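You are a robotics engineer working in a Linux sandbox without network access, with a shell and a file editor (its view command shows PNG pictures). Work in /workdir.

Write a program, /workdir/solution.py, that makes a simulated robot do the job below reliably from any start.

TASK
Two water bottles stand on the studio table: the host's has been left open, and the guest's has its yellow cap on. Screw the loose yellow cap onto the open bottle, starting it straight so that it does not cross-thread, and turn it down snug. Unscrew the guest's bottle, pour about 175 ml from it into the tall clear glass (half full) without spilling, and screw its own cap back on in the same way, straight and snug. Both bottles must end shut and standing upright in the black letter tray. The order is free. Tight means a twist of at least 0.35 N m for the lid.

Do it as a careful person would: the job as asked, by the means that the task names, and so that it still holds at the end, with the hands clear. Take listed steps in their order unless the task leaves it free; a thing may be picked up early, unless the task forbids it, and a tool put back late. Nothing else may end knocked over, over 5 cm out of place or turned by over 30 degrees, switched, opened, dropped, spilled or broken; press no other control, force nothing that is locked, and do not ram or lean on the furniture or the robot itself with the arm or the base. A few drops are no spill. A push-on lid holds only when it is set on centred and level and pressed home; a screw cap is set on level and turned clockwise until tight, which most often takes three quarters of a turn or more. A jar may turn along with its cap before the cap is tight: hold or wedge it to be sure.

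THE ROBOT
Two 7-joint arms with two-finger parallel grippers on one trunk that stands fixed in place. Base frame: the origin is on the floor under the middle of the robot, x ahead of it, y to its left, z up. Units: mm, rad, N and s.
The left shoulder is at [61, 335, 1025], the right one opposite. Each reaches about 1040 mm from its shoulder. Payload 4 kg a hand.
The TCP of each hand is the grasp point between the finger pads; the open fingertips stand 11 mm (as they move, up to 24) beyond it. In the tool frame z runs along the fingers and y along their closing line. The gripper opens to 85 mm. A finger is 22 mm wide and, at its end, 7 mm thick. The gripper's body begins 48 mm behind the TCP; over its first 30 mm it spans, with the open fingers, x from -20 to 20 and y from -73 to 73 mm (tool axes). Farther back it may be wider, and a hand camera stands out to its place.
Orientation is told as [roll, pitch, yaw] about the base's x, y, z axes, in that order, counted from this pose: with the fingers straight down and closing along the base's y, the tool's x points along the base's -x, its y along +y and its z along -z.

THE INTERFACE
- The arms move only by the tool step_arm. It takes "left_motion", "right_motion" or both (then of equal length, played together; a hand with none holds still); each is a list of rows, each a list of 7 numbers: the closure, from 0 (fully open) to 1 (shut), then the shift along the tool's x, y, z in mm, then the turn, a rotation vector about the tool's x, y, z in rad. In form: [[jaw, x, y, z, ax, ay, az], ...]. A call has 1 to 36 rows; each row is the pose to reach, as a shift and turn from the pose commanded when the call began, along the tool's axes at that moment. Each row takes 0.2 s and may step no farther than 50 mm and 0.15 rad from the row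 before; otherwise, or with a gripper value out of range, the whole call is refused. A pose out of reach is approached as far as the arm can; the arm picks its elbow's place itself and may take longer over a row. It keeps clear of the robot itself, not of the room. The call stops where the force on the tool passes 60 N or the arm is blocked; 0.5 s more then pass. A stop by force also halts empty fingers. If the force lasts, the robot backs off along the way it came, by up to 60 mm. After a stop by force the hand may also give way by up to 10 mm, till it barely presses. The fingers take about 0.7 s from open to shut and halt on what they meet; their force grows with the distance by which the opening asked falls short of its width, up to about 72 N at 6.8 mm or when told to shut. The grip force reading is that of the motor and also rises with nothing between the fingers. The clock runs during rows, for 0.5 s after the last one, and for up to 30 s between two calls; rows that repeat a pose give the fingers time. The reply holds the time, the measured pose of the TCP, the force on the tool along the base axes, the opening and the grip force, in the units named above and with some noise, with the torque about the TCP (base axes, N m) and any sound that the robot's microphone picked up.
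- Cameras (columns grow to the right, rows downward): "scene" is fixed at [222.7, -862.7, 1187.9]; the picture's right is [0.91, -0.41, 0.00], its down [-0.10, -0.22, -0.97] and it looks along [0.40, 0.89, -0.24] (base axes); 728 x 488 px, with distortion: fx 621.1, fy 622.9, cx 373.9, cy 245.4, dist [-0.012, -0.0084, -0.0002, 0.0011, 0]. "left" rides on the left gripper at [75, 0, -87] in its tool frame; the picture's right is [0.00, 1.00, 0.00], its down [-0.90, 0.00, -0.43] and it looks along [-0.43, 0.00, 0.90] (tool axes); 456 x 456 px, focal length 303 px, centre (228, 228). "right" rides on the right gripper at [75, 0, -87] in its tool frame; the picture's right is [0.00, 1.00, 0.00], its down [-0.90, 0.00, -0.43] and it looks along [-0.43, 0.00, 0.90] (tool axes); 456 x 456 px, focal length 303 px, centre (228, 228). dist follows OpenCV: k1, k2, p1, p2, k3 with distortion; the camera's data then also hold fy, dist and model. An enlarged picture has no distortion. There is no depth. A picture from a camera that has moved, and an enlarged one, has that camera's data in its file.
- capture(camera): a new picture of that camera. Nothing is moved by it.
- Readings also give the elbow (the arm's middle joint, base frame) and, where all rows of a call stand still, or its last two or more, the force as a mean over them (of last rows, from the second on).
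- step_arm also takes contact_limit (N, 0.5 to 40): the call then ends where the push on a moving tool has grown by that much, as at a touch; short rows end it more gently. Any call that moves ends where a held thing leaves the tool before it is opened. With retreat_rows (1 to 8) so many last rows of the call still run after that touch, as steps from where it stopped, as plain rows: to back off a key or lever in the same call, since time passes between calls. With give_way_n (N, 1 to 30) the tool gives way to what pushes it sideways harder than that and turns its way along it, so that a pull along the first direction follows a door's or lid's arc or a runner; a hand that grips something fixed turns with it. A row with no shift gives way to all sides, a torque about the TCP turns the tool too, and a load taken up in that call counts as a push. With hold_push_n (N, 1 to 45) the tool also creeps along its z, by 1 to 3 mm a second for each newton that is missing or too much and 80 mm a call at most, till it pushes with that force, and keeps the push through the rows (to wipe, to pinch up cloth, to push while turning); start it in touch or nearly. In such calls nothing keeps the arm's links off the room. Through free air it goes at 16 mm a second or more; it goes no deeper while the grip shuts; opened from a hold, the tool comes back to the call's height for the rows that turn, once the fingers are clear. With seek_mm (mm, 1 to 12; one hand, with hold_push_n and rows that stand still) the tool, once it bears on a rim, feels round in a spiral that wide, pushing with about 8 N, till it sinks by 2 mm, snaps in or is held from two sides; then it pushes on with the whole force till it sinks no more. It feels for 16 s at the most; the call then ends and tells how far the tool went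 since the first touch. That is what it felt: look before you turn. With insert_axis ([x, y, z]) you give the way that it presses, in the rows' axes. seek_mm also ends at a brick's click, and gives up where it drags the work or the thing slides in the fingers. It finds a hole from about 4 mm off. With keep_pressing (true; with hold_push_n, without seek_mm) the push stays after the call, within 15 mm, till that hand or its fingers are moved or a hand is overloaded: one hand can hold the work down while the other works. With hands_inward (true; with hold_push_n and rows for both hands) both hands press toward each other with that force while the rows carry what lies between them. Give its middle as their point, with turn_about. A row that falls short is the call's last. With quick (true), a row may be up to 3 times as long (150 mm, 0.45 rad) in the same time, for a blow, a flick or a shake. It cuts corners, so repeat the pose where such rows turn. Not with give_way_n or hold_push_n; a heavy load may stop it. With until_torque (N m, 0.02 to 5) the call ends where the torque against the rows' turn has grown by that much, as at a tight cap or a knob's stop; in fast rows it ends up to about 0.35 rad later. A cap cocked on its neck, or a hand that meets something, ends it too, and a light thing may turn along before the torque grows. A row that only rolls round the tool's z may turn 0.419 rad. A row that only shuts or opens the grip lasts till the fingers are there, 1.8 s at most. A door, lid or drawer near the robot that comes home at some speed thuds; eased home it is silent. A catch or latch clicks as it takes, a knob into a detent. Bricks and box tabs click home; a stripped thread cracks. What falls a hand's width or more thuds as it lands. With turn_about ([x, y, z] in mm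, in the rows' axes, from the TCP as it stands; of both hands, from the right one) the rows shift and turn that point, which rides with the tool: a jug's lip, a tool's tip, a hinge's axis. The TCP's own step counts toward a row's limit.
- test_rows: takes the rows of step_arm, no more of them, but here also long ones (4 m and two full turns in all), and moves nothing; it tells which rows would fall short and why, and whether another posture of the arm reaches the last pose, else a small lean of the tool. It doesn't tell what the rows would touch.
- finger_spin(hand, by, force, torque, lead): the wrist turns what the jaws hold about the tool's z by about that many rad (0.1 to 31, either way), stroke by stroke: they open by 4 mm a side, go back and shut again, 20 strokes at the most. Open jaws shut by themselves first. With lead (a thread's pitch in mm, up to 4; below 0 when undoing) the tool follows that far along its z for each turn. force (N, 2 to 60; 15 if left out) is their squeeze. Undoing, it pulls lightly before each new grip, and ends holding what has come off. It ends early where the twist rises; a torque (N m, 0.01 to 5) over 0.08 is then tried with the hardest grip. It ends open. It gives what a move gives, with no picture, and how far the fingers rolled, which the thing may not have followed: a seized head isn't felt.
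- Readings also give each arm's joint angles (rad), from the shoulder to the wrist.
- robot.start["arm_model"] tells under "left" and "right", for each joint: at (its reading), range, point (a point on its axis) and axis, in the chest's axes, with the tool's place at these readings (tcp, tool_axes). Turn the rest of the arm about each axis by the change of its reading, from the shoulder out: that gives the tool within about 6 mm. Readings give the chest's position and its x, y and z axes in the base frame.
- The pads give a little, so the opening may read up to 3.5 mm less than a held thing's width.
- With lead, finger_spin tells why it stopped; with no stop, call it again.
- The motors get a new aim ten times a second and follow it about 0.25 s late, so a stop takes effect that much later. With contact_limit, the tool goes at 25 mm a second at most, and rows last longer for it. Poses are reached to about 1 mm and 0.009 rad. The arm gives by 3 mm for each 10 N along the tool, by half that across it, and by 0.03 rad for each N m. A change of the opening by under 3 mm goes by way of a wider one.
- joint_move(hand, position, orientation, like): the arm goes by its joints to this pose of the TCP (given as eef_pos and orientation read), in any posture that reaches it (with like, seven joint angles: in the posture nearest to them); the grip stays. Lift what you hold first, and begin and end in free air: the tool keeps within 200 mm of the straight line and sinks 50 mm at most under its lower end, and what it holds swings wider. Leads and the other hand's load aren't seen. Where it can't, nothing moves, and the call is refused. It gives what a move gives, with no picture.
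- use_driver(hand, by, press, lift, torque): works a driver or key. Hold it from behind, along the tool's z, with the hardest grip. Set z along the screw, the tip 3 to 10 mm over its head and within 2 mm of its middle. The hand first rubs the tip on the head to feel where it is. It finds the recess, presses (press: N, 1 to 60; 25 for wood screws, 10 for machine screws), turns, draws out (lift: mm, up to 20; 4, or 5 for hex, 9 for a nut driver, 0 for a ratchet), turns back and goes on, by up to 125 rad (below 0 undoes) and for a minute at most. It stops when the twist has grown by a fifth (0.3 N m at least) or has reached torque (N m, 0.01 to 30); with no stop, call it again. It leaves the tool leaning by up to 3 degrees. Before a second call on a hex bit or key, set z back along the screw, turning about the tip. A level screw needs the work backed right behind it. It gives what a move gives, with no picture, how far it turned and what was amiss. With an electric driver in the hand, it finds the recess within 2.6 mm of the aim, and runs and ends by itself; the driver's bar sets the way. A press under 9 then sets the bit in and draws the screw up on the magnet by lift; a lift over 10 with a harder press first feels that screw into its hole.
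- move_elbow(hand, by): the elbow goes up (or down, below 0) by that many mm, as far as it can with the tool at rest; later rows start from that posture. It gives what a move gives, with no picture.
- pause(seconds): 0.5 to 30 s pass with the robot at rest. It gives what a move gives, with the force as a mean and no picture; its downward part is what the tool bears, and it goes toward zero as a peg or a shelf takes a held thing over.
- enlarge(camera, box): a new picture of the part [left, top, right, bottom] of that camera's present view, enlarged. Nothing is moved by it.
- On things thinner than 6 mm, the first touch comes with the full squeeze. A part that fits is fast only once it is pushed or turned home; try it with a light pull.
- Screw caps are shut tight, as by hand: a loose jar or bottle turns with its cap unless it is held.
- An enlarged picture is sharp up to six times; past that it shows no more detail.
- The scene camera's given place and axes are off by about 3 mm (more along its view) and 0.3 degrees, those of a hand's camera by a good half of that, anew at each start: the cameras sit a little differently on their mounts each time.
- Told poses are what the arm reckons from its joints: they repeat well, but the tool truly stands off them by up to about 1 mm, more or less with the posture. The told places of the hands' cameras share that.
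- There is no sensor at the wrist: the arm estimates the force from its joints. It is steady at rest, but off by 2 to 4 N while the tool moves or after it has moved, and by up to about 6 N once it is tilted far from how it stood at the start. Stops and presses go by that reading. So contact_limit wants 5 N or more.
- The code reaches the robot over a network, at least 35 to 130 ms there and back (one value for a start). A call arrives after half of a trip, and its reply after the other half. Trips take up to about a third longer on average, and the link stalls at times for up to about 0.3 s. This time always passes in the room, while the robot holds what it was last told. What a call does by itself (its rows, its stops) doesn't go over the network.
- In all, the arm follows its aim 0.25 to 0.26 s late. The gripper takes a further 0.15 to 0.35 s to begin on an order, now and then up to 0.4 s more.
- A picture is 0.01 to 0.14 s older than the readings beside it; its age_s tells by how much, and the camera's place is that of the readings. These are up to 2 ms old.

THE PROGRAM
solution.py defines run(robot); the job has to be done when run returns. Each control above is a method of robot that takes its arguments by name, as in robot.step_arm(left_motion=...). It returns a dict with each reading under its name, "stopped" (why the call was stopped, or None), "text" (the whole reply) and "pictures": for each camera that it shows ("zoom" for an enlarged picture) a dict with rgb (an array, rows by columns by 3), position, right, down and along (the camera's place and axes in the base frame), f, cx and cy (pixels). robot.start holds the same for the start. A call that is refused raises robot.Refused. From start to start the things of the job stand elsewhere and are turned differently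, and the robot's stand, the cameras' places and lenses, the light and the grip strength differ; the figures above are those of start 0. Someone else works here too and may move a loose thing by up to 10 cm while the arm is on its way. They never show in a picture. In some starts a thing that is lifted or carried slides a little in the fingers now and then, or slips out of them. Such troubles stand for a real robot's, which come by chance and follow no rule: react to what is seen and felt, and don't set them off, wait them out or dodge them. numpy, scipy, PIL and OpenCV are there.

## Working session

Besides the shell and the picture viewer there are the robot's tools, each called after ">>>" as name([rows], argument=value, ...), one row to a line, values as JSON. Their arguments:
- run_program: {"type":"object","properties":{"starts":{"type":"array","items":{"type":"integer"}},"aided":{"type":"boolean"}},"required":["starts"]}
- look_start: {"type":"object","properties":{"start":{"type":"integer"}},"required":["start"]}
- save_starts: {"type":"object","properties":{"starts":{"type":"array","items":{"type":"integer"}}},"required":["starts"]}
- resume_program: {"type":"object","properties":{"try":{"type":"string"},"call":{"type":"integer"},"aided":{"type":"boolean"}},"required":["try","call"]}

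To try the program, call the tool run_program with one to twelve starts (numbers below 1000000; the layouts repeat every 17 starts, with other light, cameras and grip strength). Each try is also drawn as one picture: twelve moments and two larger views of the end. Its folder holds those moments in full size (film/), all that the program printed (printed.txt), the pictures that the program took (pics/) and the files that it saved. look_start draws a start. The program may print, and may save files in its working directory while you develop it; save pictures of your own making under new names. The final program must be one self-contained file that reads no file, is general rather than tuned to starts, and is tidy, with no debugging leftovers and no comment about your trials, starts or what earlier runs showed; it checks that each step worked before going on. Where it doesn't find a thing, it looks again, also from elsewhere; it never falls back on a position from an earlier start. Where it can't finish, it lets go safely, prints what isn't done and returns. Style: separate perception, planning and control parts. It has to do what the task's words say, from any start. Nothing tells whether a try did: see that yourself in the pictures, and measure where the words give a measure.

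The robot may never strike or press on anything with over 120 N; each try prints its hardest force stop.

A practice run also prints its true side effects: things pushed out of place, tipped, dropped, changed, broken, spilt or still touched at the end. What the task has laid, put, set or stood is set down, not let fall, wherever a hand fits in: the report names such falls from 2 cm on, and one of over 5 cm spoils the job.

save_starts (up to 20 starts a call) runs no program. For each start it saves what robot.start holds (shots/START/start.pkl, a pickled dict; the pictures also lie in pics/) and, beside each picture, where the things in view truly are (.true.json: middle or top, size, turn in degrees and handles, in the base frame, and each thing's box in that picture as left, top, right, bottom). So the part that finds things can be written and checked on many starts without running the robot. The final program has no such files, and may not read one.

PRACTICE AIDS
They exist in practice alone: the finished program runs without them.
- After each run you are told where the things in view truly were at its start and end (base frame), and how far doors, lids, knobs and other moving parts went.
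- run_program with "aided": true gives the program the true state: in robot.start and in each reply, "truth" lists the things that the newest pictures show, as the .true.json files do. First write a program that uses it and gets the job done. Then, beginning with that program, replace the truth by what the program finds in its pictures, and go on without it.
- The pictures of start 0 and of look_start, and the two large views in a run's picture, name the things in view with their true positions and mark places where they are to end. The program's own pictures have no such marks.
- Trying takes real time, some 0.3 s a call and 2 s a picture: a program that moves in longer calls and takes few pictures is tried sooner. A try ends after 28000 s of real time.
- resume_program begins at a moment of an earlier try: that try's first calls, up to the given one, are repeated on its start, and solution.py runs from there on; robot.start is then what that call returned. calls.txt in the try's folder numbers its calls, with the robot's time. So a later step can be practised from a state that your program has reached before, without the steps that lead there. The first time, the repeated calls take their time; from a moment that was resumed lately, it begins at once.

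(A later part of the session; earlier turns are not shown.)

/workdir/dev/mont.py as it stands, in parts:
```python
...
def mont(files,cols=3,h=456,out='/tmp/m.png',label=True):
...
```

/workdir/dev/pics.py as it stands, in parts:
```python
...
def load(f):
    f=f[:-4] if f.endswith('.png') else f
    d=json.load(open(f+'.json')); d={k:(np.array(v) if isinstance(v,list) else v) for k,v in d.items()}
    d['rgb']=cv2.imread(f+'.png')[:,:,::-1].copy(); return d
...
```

```bash
cd /workdir; ls -la . dev runs
```

```text
.:
total 40
drwxr-xr-x  7 agent agent 4096 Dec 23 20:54 .
drwxr-xr-x 22 root  root  4096 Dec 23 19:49 ..
drwxr-xr-x  3 agent agent 4096 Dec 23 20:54 dev
drwxr-xr-x  2 agent agent 4096 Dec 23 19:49 pics
drwxr-xr-x 25 agent agent 4096 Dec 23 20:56 runs
drwxr-xr-x 19 agent agent 4096 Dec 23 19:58 shots
-rw-r--r--  1 agent agent 2281 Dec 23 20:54 solution.py
drwxr-xr-x  3 agent agent 4096 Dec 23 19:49 start0
-rw-r--r--  1 agent agent  681 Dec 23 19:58 summ.py

dev:
total 36
drwxr-xr-x 3 agent agent 4096 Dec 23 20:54 .
drwxr-xr-x 7 agent agent 4096 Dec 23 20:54 ..
drwxr-xr-x 2 agent agent 4096 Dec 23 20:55 __pycache__
-rw-r--r-- 1 agent agent 2532 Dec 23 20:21 kin.py
-rw-r--r-- 1 agent agent 3460 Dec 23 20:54 lib.py
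-rw-r--r-- 1 agent agent  680 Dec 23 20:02 mont.py
-rw-r--r-- 1 agent agent 1663 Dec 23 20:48 pics.py
-rw-r--r-- 1 agent agent 1880 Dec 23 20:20 reach.py
-rw-r--r-- 1 agent agent 2281 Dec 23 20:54 survey_prog.py

runs:
total 100
drwxr-xr-x 25 agent agent 4096 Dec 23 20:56 .
drwxr-xr-x  7 agent agent 4096 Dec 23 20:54 ..
drwxr-xr-x  4 agent agent 4096 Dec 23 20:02 002_start0
drwxr-xr-x  4 agent agent 4096 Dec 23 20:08 003_start0
drwxr-xr-x  4 agent agent 4096 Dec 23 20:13 004_start0
drwxr-xr-x  4 agent agent 4096 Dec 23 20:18 005_start0
drwxr-xr-x  4 agent agent 4096 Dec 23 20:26 006_start0
drwxr-xr-x  4 agent agent 4096 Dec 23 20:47 007_start0
drwxr-xr-x  4 agent agent 4096 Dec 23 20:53 008_start1
drwxr-xr-x  4 agent agent 4096 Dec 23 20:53 008_start2
drwxr-xr-x  4 agent agent 4096 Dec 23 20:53 008_start3
drwxr-xr-x  4 agent agent 4096 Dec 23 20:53 008_start4
drwxr-xr-x  4 agent agent 4096 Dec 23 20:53 008_start5
drwxr-xr-x  4 agent agent 4096 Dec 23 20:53 008_start6
drwxr-xr-x  4 agent agent 4096 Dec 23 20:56 009_start10
drwxr-xr-x  4 agent agent 4096 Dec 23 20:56 009_start11
drwxr-xr-x  4 agent agent 4096 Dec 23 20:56 009_start12
drwxr-xr-x  4 agent agent 4096 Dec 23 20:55 009_start13
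drwxr-xr-x  4 agent agent 4096 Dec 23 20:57 009_start14
drwxr-xr-x  4 agent agent 4096 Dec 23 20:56 009_start15
drwxr-xr-x  4 agent agent 4096 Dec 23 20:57 009_start16
drwxr-xr-x  4 agent agent 4096 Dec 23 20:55 009_start17
drwxr-xr-x  4 agent agent 4096 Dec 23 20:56 009_start7
drwxr-xr-x  4 agent agent 4096 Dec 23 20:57 009_start8
drwxr-xr-x  4 agent agent 4096 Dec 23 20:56 009_start9
```

```bash
cd /workdir; cat dev/kin.py dev/lib.py dev/pics.py dev/mont.py; cat dev/survey_prog.py
```

```text
import numpy as np, pickle
from scipy.spatial.transform import Rotation as Rot
R0=np.diag([-1.,1,-1])
def rot(axis,a):
    x,y,z=axis; c,s=np.cos(a),np.sin(a); C=1-c
    return np.array([[c+x*x*C,x*y*C-z*s,x*z*C+y*s],[y*x*C+z*s,c+y*y*C,y*z*C-x*s],[z*x*C-y*s,z*y*C+x*s,c+z*z*C]])
class Kin:
    def __init__(s,start,h):
        m=start['arm_model'][h]; C=np.array(start['chest axes']).T; c=np.array(start['chest position'])
        s.at=np.array(m['at']); s.rng=np.array(m['range'])
        s.pt=np.array(m['point'])@C.T+c; ax=np.array(m['axis'])@C.T; s.ax=ax/np.linalg.norm(ax,axis=1)[:,None]
        s.p=C@np.array(m['tcp'])+c; s.R=Rot.from_matrix(C@np.array(m['tool_axes']).T).as_matrix()
    def fk(s,q):
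        R=np.eye(3); t=np.zeros(3); P=[];A=[]
        for i in range(7):
            P.append(R@s.pt[i]+t); A.append(R@s.ax[i])
            r=rot(s.ax[i],q[i]-s.at[i]); t=t+R@(s.pt[i]-r@s.pt[i]); R=R@r
        return R@s.p+t,R@s.R,np.array(P),np.array(A)
    def ik(s,p,R,q0,it=80,margin=0.08,bias=None):
        q=np.array(q0,float)
        for k in range(it):
            pp,RR,P,A=s.fk(q)
            e=np.r_[(p-pp)/300,Rot.from_matrix(R@RR.T).as_rotvec()]
            if np.linalg.norm(e)<1e-3 and (bias is None or k>25): break
            J=np.vstack([np.cross(A,pp-P).T/300,A.T])
            Ji=J.T@np.linalg.inv(J@J.T+2e-3*np.eye(6))
            dq=Ji@e
            if bias is not None and k<25: dq+=(np.eye(7)-Ji@J)@(0.3*(bias-q))
            dq*=min(1,0.4/np.abs(dq).max())
            q=np.clip(q+dq,s.rng[:,0]+margin,s.rng[:,1]-margin)
        return q,np.linalg.norm(e)
def side(yaw,pitch=0):
    z=np.array([np.cos(yaw)*np.cos(pitch),np.sin(yaw)*np.cos(pitch),-np.sin(pitch)])
    y=np.array([np.sin(yaw),-np.cos(yaw),0]); return np.column_stack([np.cross(y,z),y,z])
def top(yaw):
    x=np.array([np.cos(yaw),np.sin(yaw),0]); z=np.array([0,0,-1.]); return np.column_stack([x,np.cross(z,x),z])

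def analytic(K,p,R):
    sh=K.pt[1]; w=p-309.5*R[:,2]; az=np.arctan2(w[1]-sh[1],w[0]-sh[0]); dist=np.clip(np.linalg.norm(w-sh),245,734)
    a,b=420.8,314.3
    q4=np.arccos((dist**2-a*a-b*b)/(2*a*b)); el=np.arctan2(np.hypot(*(w-sh)[:2]),(w-sh)[2]); q2=el-np.arctan2(b*np.sin(q4),a+b*np.cos(q4))
    F=rot([0,0,1],az)@rot([0,1,0],q2+q4); M=F.T@R@np.diag([-1,-1,1.])
    q5,q6,q7=Rot.from_matrix(M).as_euler('ZYZ')
    wr=lambda x:(x+np.pi)%(2*np.pi)-np.pi
    if abs(q5)>np.pi/2: q5,q6,q7=wr(q5+np.pi),-q6,wr(q7+np.pi)
    return np.array([-az,q2,0,q4,q5,q6,q7]) if K.ax[0][2]<0 else np.array([az,q2,0,q4,-q5,q6,-q7])
import time, pickle, json
import numpy as np
from scipy.spatial.transform import Rotation as Rot
from kin import *
np.set_printoptions(precision=3,suppress=True,linewidth=170)
D=np.radians
def show(r,tag,hands=('left','right')):
    s=f"[{tag}] t={r.get('time')} stop={r['stopped']}"
    for h in hands:
        if h+'_eef_pos' in r:
            s+=f"\n   {h[0]} p={r[h+'_eef_pos']} o={r[h+'_orientation']} F={r.get(h+'_mean force',r[h+'_ft_force'])} M={r[h+'_moment']} w={r[h+'_grip_width']} g={r[h+'_grip_force']} q={r[h+'_joint angles']}"
    ex={k:v for k,v in r.items() if 'joints allow' not in k and not k.startswith(('left_','right_','chest','stopped in')) and k not in('stopped','text','time','truth','pictures')}
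    if ex: s+=f"\n   EXTRA {ex}"
    print(s)
class Arm:
    def __init__(s,rob,h,st,ref):
        s.rob=rob; s.h=h; s.kin=Kin(ref,h); s.jaw=0; s.st=st
    @property
    def p(s): return np.array(s.st[s.h+'_eef_pos'],float)
    @property
    def R(s): return Rot.from_euler('xyz',s.st[s.h+'_orientation']).as_matrix()@R0
    @property
    def q(s): return np.array(s.st[s.h+'_joint angles'],float)
    def call(s,name,tag='',both=False,**kw):
        r=getattr(s.rob,name)(**kw); s.st.update(r); show(r,f'{s.h} {name} {tag}',('left','right') if both else (s.h,)); return r
    def rows(s,rows,tag='',both=False,**kw):
        return s.call('step_arm',tag,both,**{s.h+'_motion':[[float(v) for v in r] for r in rows]},**kw)
    def follow(s,poses,tag='',**kw):
        p0,Ra=s.p,s.R
        for i in range(0,len(poses),36):
            ch=poses[i:i+36]
            r=s.rows([[s.jaw,*(Ra.T@(p-p0)),*Rot.from_matrix(Ra.T@R).as_rotvec()] for p,R in ch],tag,**kw)
            if r['stopped']: break
            p0,Ra=ch[-1]
        return r
    def move(s,p,R=None,step=40,astep=0.13,ease=False,**kw):
        p=np.array(p,float); p0,Ra=s.p,s.R
        if R is None: R=Ra
        rv=Rot.from_matrix(Ra.T@R).as_rotvec()
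        n=int(max(1,np.ceil(max(np.linalg.norm(p-p0)/step,np.linalg.norm(rv)/astep)*(1.6 if ease else 1))))
        u=np.arange(1,n+1)/n
        if ease: u=(1-np.cos(np.pi*u))/2
        return s.follow([(p0+(p-p0)*k,Ra@Rot.from_rotvec(rv*k).as_matrix()) for k in u],**kw)
    def grip(s,jaw,n=1,**kw):
        s.jaw=jaw; return s.rows([[jaw,0,0,0,0,0,0]]*n,'grip',**kw)
    def jmove(s,p,R,q0=None):
        p=np.array(p,float); q,e=s.kin.ik(p,R,analytic(s.kin,p,R) if q0 is None else q0)
        o=Rot.from_matrix(R@R0).as_euler('xyz')
        return s.call('joint_move',hand=s.h,position=list(map(float,p)),orientation=list(map(float,o)),like=list(map(float,q)))
def setup(robot):
    st=dict(robot.start); ref=robot.start if 'arm_model' in robot.start else pickle.load(open('/workdir/shots/0/start.pkl','rb'))
    return Arm(robot,'left',st,ref),Arm(robot,'right',st,ref),st
def tr(r,names=('water bottle','lid','tall glass')):
    for t in r.get('truth',[]):
        if t['name'] in names: print('     T',{k:v for k,v in t.items() if k not in('box','size')})
def project(pic,P):
    d=np.array(P,float)-pic['position']; z=d@pic['along']
    return np.stack([pic['cx']+pic['f']*(d@pic['right'])/z,pic['cy']+pic.get('fy',pic['f'])*(d@pic['down'])/z],-1),z
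def zoom_at(robot,cam,pic,P,size):
    uv,z=project(pic,P); h=max(size/2*pic['f']/z,pic['rgb'].shape[0]/12)
    H,W=pic['rgb'].shape[:2]
    u=np.clip(uv[0],h,W-h); v=np.clip(uv[1],h,H-h)
    return robot.enlarge(camera=cam,box=[int(u-h),int(v-h),int(u+h),int(v+h)])
import json,cv2,numpy as np
def load(f):
    f=f[:-4] if f.endswith('.png') else f
    d=json.load(open(f+'.json')); d={k:(np.array(v) if isinstance(v,list) else v) for k,v in d.items()}
    d['rgb']=cv2.imread(f+'.png')[:,:,::-1].copy(); return d
def proj(pic,P):
    d=np.array(P,float)-pic['position']; z=d@pic['along']
    return np.stack([pic['cx']+pic['f']*(d@pic['right'])/z,pic['cy']+pic.get('fy',pic['f'])*(d@pic['down'])/z],-1)
def circ(c,r,n=72):
    a=np.linspace(0,2*np.pi,n,endpoint=False); return np.array(c,float)+r*np.stack([np.cos(a),np.sin(a),0*a],1)
def big(pic,s): return cv2.resize(pic['rgb'][:,:,::-1],None,fx=s,fy=s,interpolation=cv2.INTER_CUBIC)
def dots(im,pic,P,s,col=(0,0,255),r=1):
    for u,v in proj(pic,P)*s: cv2.circle(im,(int(u),int(v)),r,col,-1)
def unwrap(pic,c,half=45,z0=-10,z1=230,s=4,front=None):
    """picture resampled on the vertical plane through c facing the camera (or on the front of a cylinder)"""
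    c=np.array(c,float); d=pic['position']-c; d[2]=0; d/=np.linalg.norm(d); e=np.array([-d[1],d[0],0])
    X,Z=np.meshgrid(np.arange(-half,half,1/s),np.arange(z1,z0,-1/s))
    P=c+X[...,None]*e+Z[...,None]*np.array([0,0,1.])
    if front: P=P+np.sign(front)*np.sqrt(np.maximum(front**2-X**2,0))[...,None]*d
    uv=proj(pic,P).astype(np.float32)-0.5
    im=cv2.remap(pic['rgb'][:,:,::-1].copy(),uv[...,0],uv[...,1],cv2.INTER_CUBIC)
    return im
def ruler(im,half,z0,z1,s):
    for z in range(0,z1,10):
        y=int((z1-z)*s); cv2.line(im,(0,y),(14,y),(0,255,0),1); cv2.putText(im,str(z),(16,y+4),0,0.35,(0,255,0),1)
        for x in range(-30,31,10): cv2.circle(im,(int((x+half)*s),y),1,(0,0,255),-1)
    return im
import sys,cv2,numpy as np
def mont(files,cols=3,h=456,out='/tmp/m.png',label=True):
    ims=[]
    for f in files:
        i=cv2.imread(f) if isinstance(f,str) else f
        s=h/i.shape[0]; i=cv2.resize(i,None,fx=s,fy=s,interpolation=cv2.INTER_AREA if s<1 else cv2.INTER_CUBIC)
        if label and isinstance(f,str): cv2.putText(i,f.split('/')[-1][:-4],(4,14),0,0.45,(0,255,0),1)
        ims.append(i)
    rows=[np.hstack(ims[k:k+cols]) for k in range(0,len(ims),cols)]
    W=max(r.shape[1] for r in rows)
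    cv2.imwrite(out,np.vstack([np.pad(r,((0,0),(0,W-r.shape[1]),(0,0))) for r in rows]))
if __name__=='__main__':
    mont(sys.argv[3:],int(sys.argv[1]),int(sys.argv[2]))
import sys; sys.path.insert(0,'/workdir/dev')
from lib import *
import lib
lib.show=lambda r,tag,hands=None: r['stopped'] and print(tag,r['stopped'])
def run(robot):
    T0=time.time()
    L,R,st=setup(robot); out=[]
    def keep(tag,r,c):
        p=dict(r['pictures'][c]); p['tag']=tag; p['truth']=r['truth']; p['left']=(L.p,L.R); p['right_pose']=(R.p,R.R); out.append(p); return p
    def cap(c,tag): return keep(tag,robot.capture(camera=c),c)
    def zoom(c,tag,pic,P,size): return keep(tag,zoom_at(robot,c,pic,P,size),'zoom')
    def both(pl,Rl,pr,Rr):
        n=int(np.ceil(max(max(np.linalg.norm(np.array(p)-a.p)/45,Rot.from_matrix(a.R.T@Q).magnitude()/0.14) for a,p,Q in((L,pl,Rl),(R,pr,Rr)))))
        m={a.h+'_motion':[[0.,*map(float,a.R.T@(np.array(p)-a.p)*k/n),*map(float,Rot.from_matrix(a.R.T@Q).as_rotvec()*k/n)] for k in range(1,n+1)] for a,p,Q in((L,pl,Rl),(R,pr,Rr))}
        r=robot.step_arm(**m); st.update(r)
    def find(name,f):
        return np.array([t['centre'] for p in out for t in p['truth'] if t['name']==name and f(t['centre'])][-1])
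    for c in ('scene','left','right'): keep('start_'+c,robot.start,c)
    L.jmove([400,140,1180],side(D(-15),D(60))); R.jmove([400,-150,1180],side(D(15),D(60)))
    cap('left','L1'); cap('right','R1')
    both([400,330,1180],side(0,D(60)),[400,-380,1180],side(0,D(60))); cap('left','L2'); cap('right','R2')
    C=find('lid',lambda c:c[2]<800); H=find('water bottle',lambda c:c[1]<-100); B=find('water bottle',lambda c:c[1]>0); G=find('tall glass',lambda c:True)
    both([400,520,1180],side(D(10),D(60)),[H[0]-30,H[1],1070],side(0,D(80))); cap('left','L3'); p=cap('right','Hclose'); zoom('right','Hzoom',p,[H[0],H[1],950],70)
    both([G[0]-60,G[1],1060],side(0,D(65)),[C[0],C[1],1070],top(0)); p=cap('left','Gclose'); zoom('left','Gzoom',p,[G[0],G[1],900],130); cap('right','Chigh')
    both([B[0],B[1],1060],top(0),[C[0],C[1],1071],top(0)); p=cap('left','Bclose'); zoom('left','Bzoom',p,[B[0],B[1],962],70)
    L.move([300,560,1200],top(0.3))
    d=np.array([np.cos(D(82)),np.sin(D(82)),0]); R.jmove(np.array([G[0],G[1],1080])-d*400,side(D(82),D(15)))
    p=cap('right','Gside'); zoom('right','Gsidezoom',p,[G[0],G[1],830],200)
    pickle.dump(out,open('data.pkl','wb'))
    print('wall',time.time()-T0,st['time'])
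```

```bash
cd /workdir; cat > dev/data.py <<'E'
import pickle,glob,numpy as np,cv2
def sets():
    for s in range(1,18):
        f=glob.glob(f'/workdir/runs/00[89]_start{s}/data.pkl')[0]
        yield s,{p['tag']:p for p in pickle.load(open(f,'rb'))}
def one(s):
    f=glob.glob(f'/workdir/runs/00[89]_start{s}/data.pkl')[0]
    return {p['tag']:p for p in pickle.load(open(f,'rb'))}
def truth(d):
    T={}
    for p in d.values():
        for t in p['truth']:
            n=t['name']; c=t.get('centre')
            if n=='lid': T.setdefault('C' if c[2]<800 else 'Bcap',t)
            elif n=='water bottle': T.setdefault('H' if c[1]<-100 else 'B',t)
            elif n=='tall glass': T.setdefault('G',t)
            elif 'tray' in n: T.setdefault('T',t)
    return T
E
cd dev; python3 -c "
from data import *
from mont import mont
d=one(3)
print({k:(type(v).__name__) for k,v in d['start_scene'].items()})
print({k:(type(v).__name__) for k,v in d['L1'].items()})
for k,v in truth(d).items(): print(k,v)
for s,d in sets():
    T=truth(d); print(s,{k:np.round(v['centre'][:2]).tolist() for k,v in T.items()}, T['T'].get('turn'))
d=one(3)
mont([d[k]['rgb'][:,:,::-1].copy() for k in ('L3','L2','L1','R1','R2','start_scene','Hclose','Hzoom','Gclose','Gzoom','Chigh','Bzoom')],4,456)
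"
```

```text
{'position': 'ndarray', 'right': 'ndarray', 'down': 'ndarray', 'along': 'ndarray', 'f': 'float', 'cx': 'float', 'cy': 'float', 'fy': 'float', 'dist': 'ndarray', 'model': 'str', 'age_s': 'float', 'rgb': 'ndarray', 'tag': 'str', 'truth': 'list', 'left': 'tuple', 'right_pose': 'tuple'}
{'position': 'ndarray', 'right': 'ndarray', 'down': 'ndarray', 'along': 'ndarray', 'f': 'float', 'cx': 'float', 'cy': 'float', 'age_s': 'float', 'rgb': 'ndarray', 'tag': 'str', 'truth': 'list', 'left': 'tuple', 'right_pose': 'tuple'}
H {'name': 'water bottle', 'centre': [584.0, -368.0, 856.0], 'size': [64.0, 64.0, 213.0], 'yaw': 15.0, 'tilt': 0, 'foot_top_z': [750.0, 963.0]}
T {'name': 'letter tray', 'centre': [570.0, -50.0, 782.0], 'size': [255.0, 345.0, 65.0], 'yaw': 0.0, 'tilt': 0, 'foot_top_z': [750.0, 815.0]}
B {'name': 'water bottle', 'centre': [657.0, 201.0, 856.0], 'size': [64.0, 64.0, 213.0], 'yaw': 175.0, 'tilt': 0, 'foot_top_z': [750.0, 963.0]}
G {'name': 'tall glass', 'centre': [452.0, 237.0, 825.0], 'size': [64.0, 62.0, 150.0], 'yaw': -3.0, 'tilt': 0, 'foot_top_z': [750.0, 900.0]}
Bcap {'name': 'lid', 'centre': [657.0, 201.0, 960.0], 'size': [32.0, 32.0, 13.0], 'yaw': 175.0, 'tilt': 0, 'foot_top_z': [953.0, 966.0]}
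C {'name': 'lid', 'centre': [500.0, -320.0, 756.0], 'size': [32.0, 32.0, 13.0], 'yaw': -90.0, 'tilt': 0, 'foot_top_z': [750.0, 763.0]}
1 {'H': [633.0, -353.0], 'T': [570.0, -50.0], 'B': [510.0, 241.0], 'G': [585.0, 425.0], 'Bcap': [510.0, 241.0], 'C': [500.0, -320.0]} None
2 {'H': [580.0, -311.0], 'T': [520.0, 0.0], 'B': [630.0, 230.0], 'G': [626.0, 401.0], 'Bcap': [630.0, 230.0], 'C': [450.0, -270.0]} None
3 {'H': [584.0, -368.0], 'T': [570.0, -50.0], 'B': [657.0, 201.0], 'G': [452.0, 237.0], 'Bcap': [657.0, 201.0], 'C': [500.0, -320.0]} None
4 {'H': [603.0, -262.0], 'T': [570.0, 0.0], 'B': [536.0, 241.0], 'G': [678.0, 453.0], 'Bcap': [536.0, 241.0], 'C': [500.0, -270.0]} None
5 {'H': [499.0, -348.0], 'T': [470.0, -50.0], 'B': [431.0, 191.0], 'G': [491.0, 319.0], 'Bcap': [431.0, 191.0], 'C': [400.0, -320.0]} None
6 {'H': [591.0, -337.0], 'T': [520.0, -50.0], 'B': [637.0, 196.0], 'G': [476.0, 216.0], 'Bcap': [637.0, 196.0], 'C': [450.0, -320.0]} None
7 {'H': [639.0, -307.0], 'T': [540.0, 50.0], 'B': [660.0, 288.0], 'G': [507.0, 399.0], 'C': [500.0, -270.0], 'Bcap': [660.0, 288.0]} None
8 {'H': [571.0, -360.0], 'T': [520.0, -50.0], 'B': [611.0, 234.0], 'G': [593.0, 439.0], 'Bcap': [611.0, 234.0], 'C': [450.0, -320.0]} None
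9 {'H': [601.0, -321.0], 'T': [570.0, 0.0], 'B': [573.0, 272.0], 'G': [563.0, 483.0], 'Bcap': [573.0, 272.0], 'C': [500.0, -270.0]} None
10 {'H': [549.0, -305.0], 'T': [520.0, -50.0], 'B': [516.0, 206.0], 'G': [572.0, 373.0], 'Bcap': [516.0, 206.0], 'C': [450.0, -320.0]} None
11 {'H': [625.0, -310.0], 'T': [570.0, 0.0], 'B': [517.0, 254.0], 'G': [546.0, 535.0], 'Bcap': [517.0, 254.0], 'C': [500.0, -270.0]} None
12 {'H': [605.0, -293.0], 'T': [520.0, 0.0], 'B': [487.0, 261.0], 'G': [517.0, 515.0], 'Bcap': [487.0, 261.0], 'C': [450.0, -270.0]} None
13 {'H': [533.0, -377.0], 'T': [520.0, -100.0], 'B': [612.0, 142.0], 'G': [474.0, 277.0], 'Bcap': [612.0, 142.0], 'C': [450.0, -370.0]} None
14 {'H': [597.0, -369.0], 'T': [498.0, -112.0], 'B': [506.0, 152.0], 'G': [459.0, 442.0], 'Bcap': [506.0, 152.0], 'C': [450.0, -370.0]} None
15 {'H': [637.0, -324.0], 'T': [570.0, -50.0], 'B': [562.0, 214.0], 'G': [573.0, 421.0], 'Bcap': [562.0, 214.0], 'C': [500.0, -320.0]} None
16 {'H': [468.0, -305.0], 'T': [470.0, 0.0], 'B': [534.0, 218.0], 'G': [390.0, 465.0], 'Bcap': [534.0, 218.0], 'C': [400.0, -270.0]} None
17 {'H': [648.0, -359.0], 'T': [570.0, -50.0], 'B': [537.0, 204.0], 'G': [626.0, 311.0], 'Bcap': [537.0, 204.0], 'C': [500.0, -320.0]} None
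```

View /tmp/m.png

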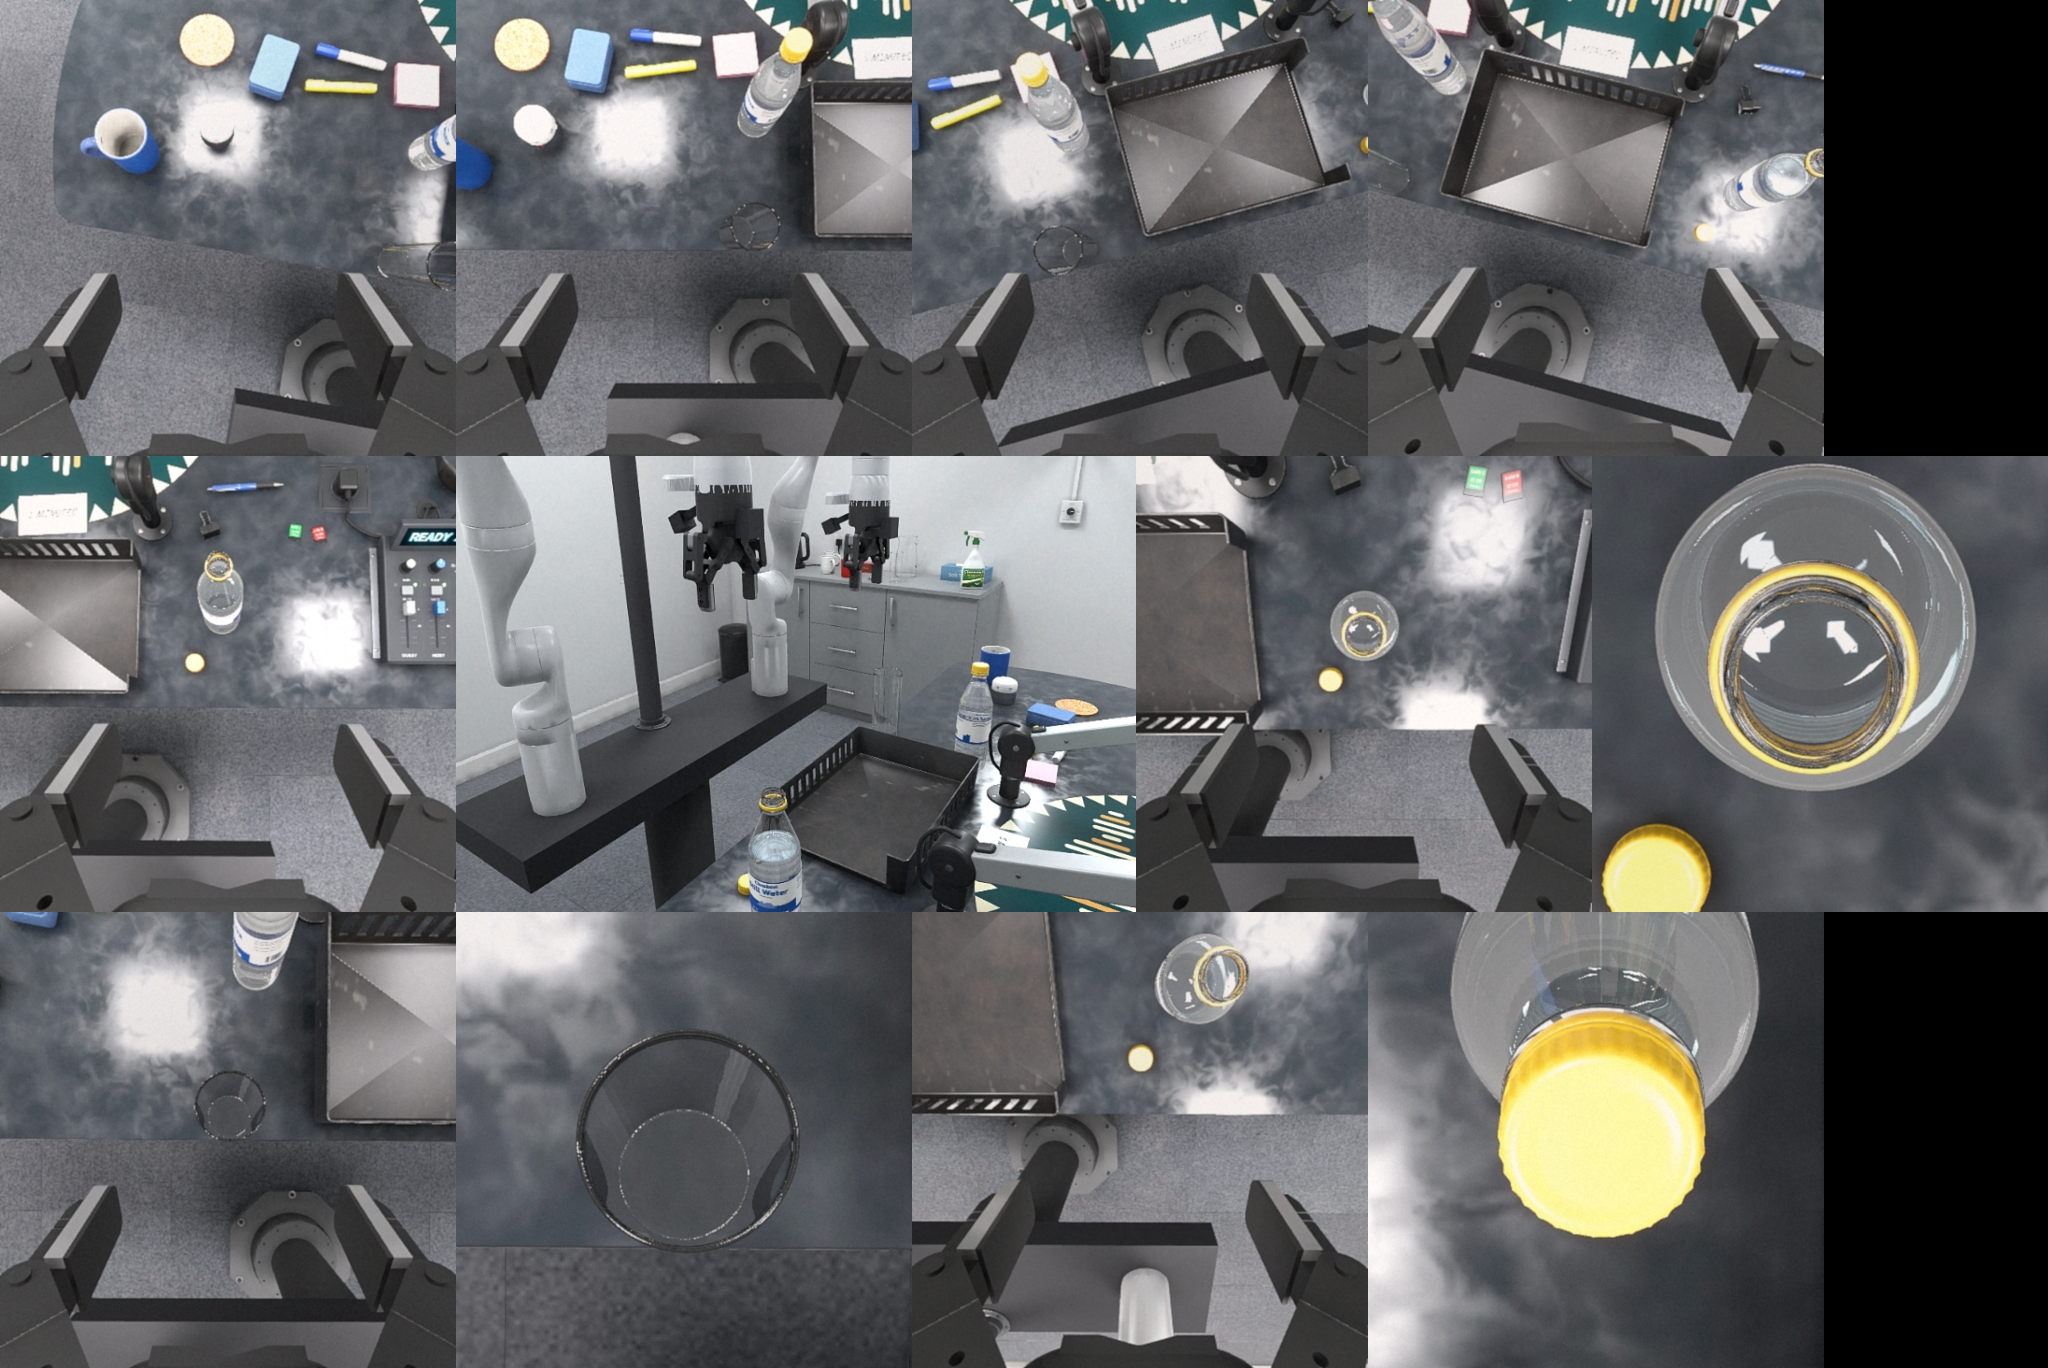

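```bash
cd /workdir; ls runs/003_start0/pics/*.png runs/006_start0/pics/*.png | xargs -n1 basename | tr '\n' ' '; cd dev; python3 -c "
from data import *
from mont import mont
ims=[];ims2=[]
for s,d in sets():
    ims.append(d['Hzoom']['rgb'][:,:,::-1].copy()); ims2.append(d['Bzoom']['rgb'][:,:,::-1].copy())
mont(ims+[ims[0]*0]+ims2,9,220)
"
```

```text
000_left.png 000_right.png 000_scene.png 003_right.png 005_right.png 009_right.png 011_right.png 013_right.png 018_left.png 020_left.png 022_left.png 025_left.png 026_scene.png 028_right.png 030_right.png 031_left.png 033_right.png 034_left.png 035_zoom.png 036_scene.png 038_right.png 039_left.png 040_zoom.png 095_left.png 097_left.png 099_left.png 103_left.png 107_left.png 110_left.png 113_left.png 115_left.png 118_left.png 121_right.png 123_right.png 125_right.png 126_left.png 143_right.png 144_left.png 146_right.png 147_left.png 
```

View /tmp/m.png

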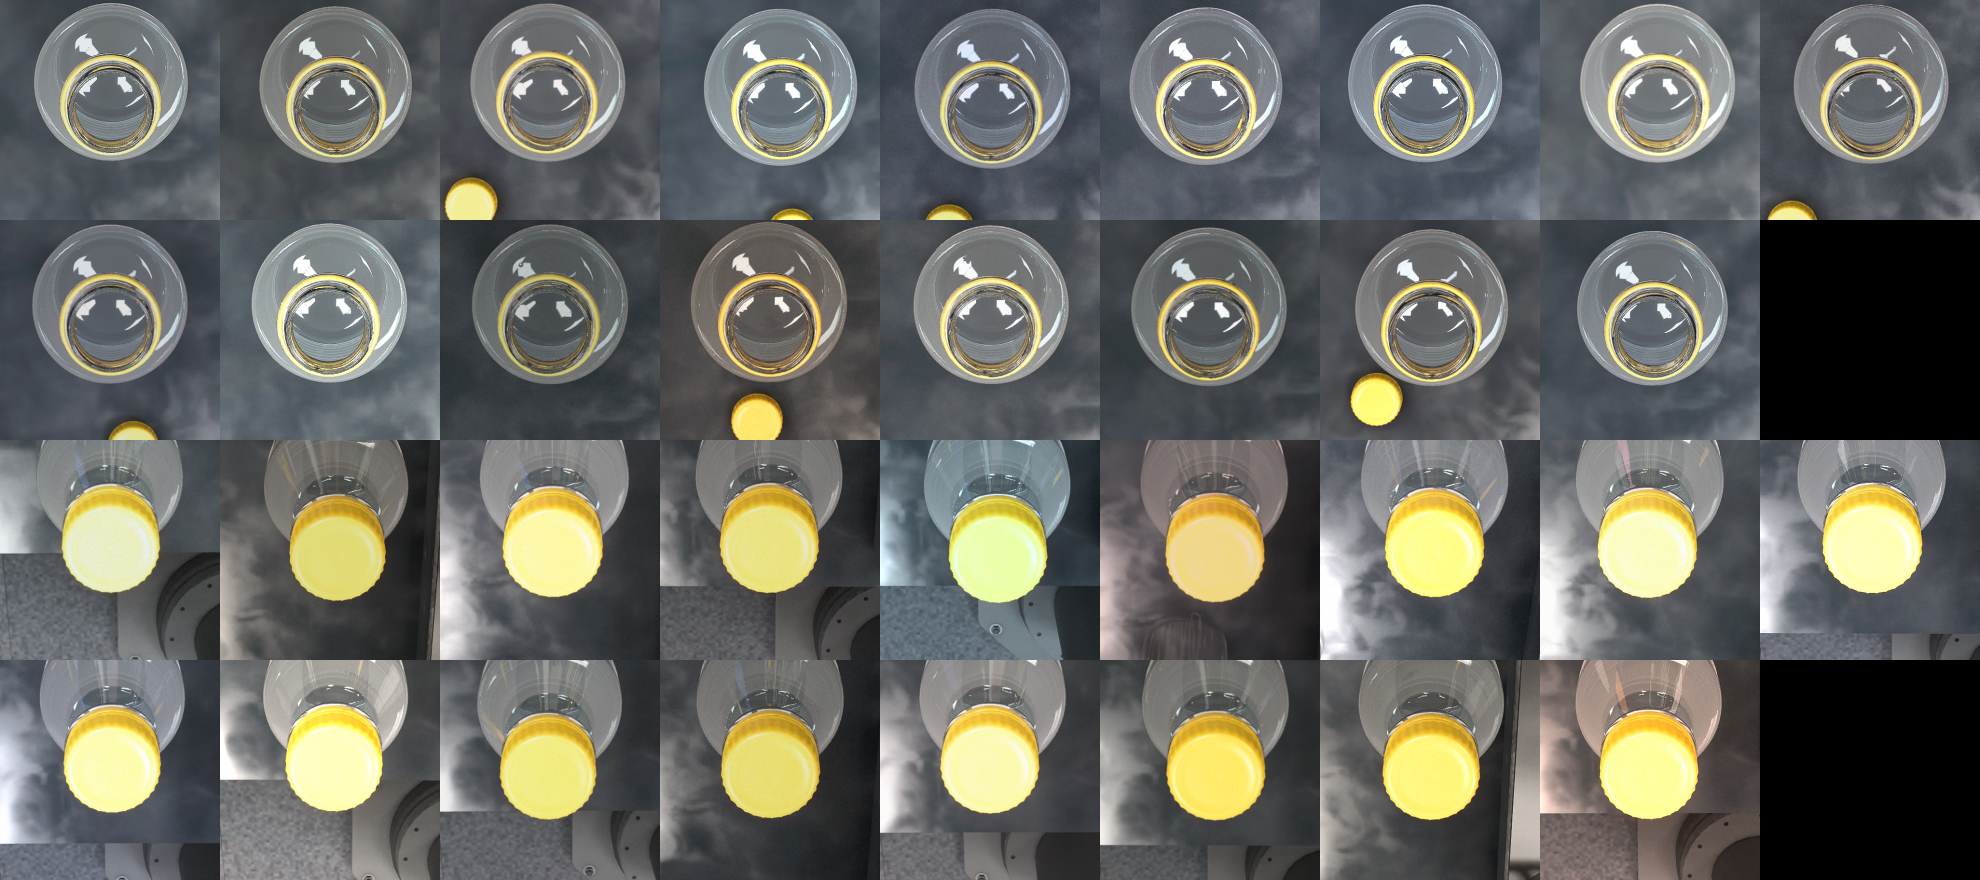

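```bash
cd /workdir; P=runs/003_start0/pics; Q=runs/006_start0/pics; python3 dev/mont.py 5 380 $P/005_right.png $P/011_right.png $P/018_left.png $P/020_left.png $P/025_left.png $P/028_right.png $P/030_right.png $P/033_right.png $P/038_right.png $P/039_left.png $Q/103_left.png $Q/143_right.png $Q/144_left.png $Q/146_right.png $Q/147_left.png
```

```text
(no output)
```

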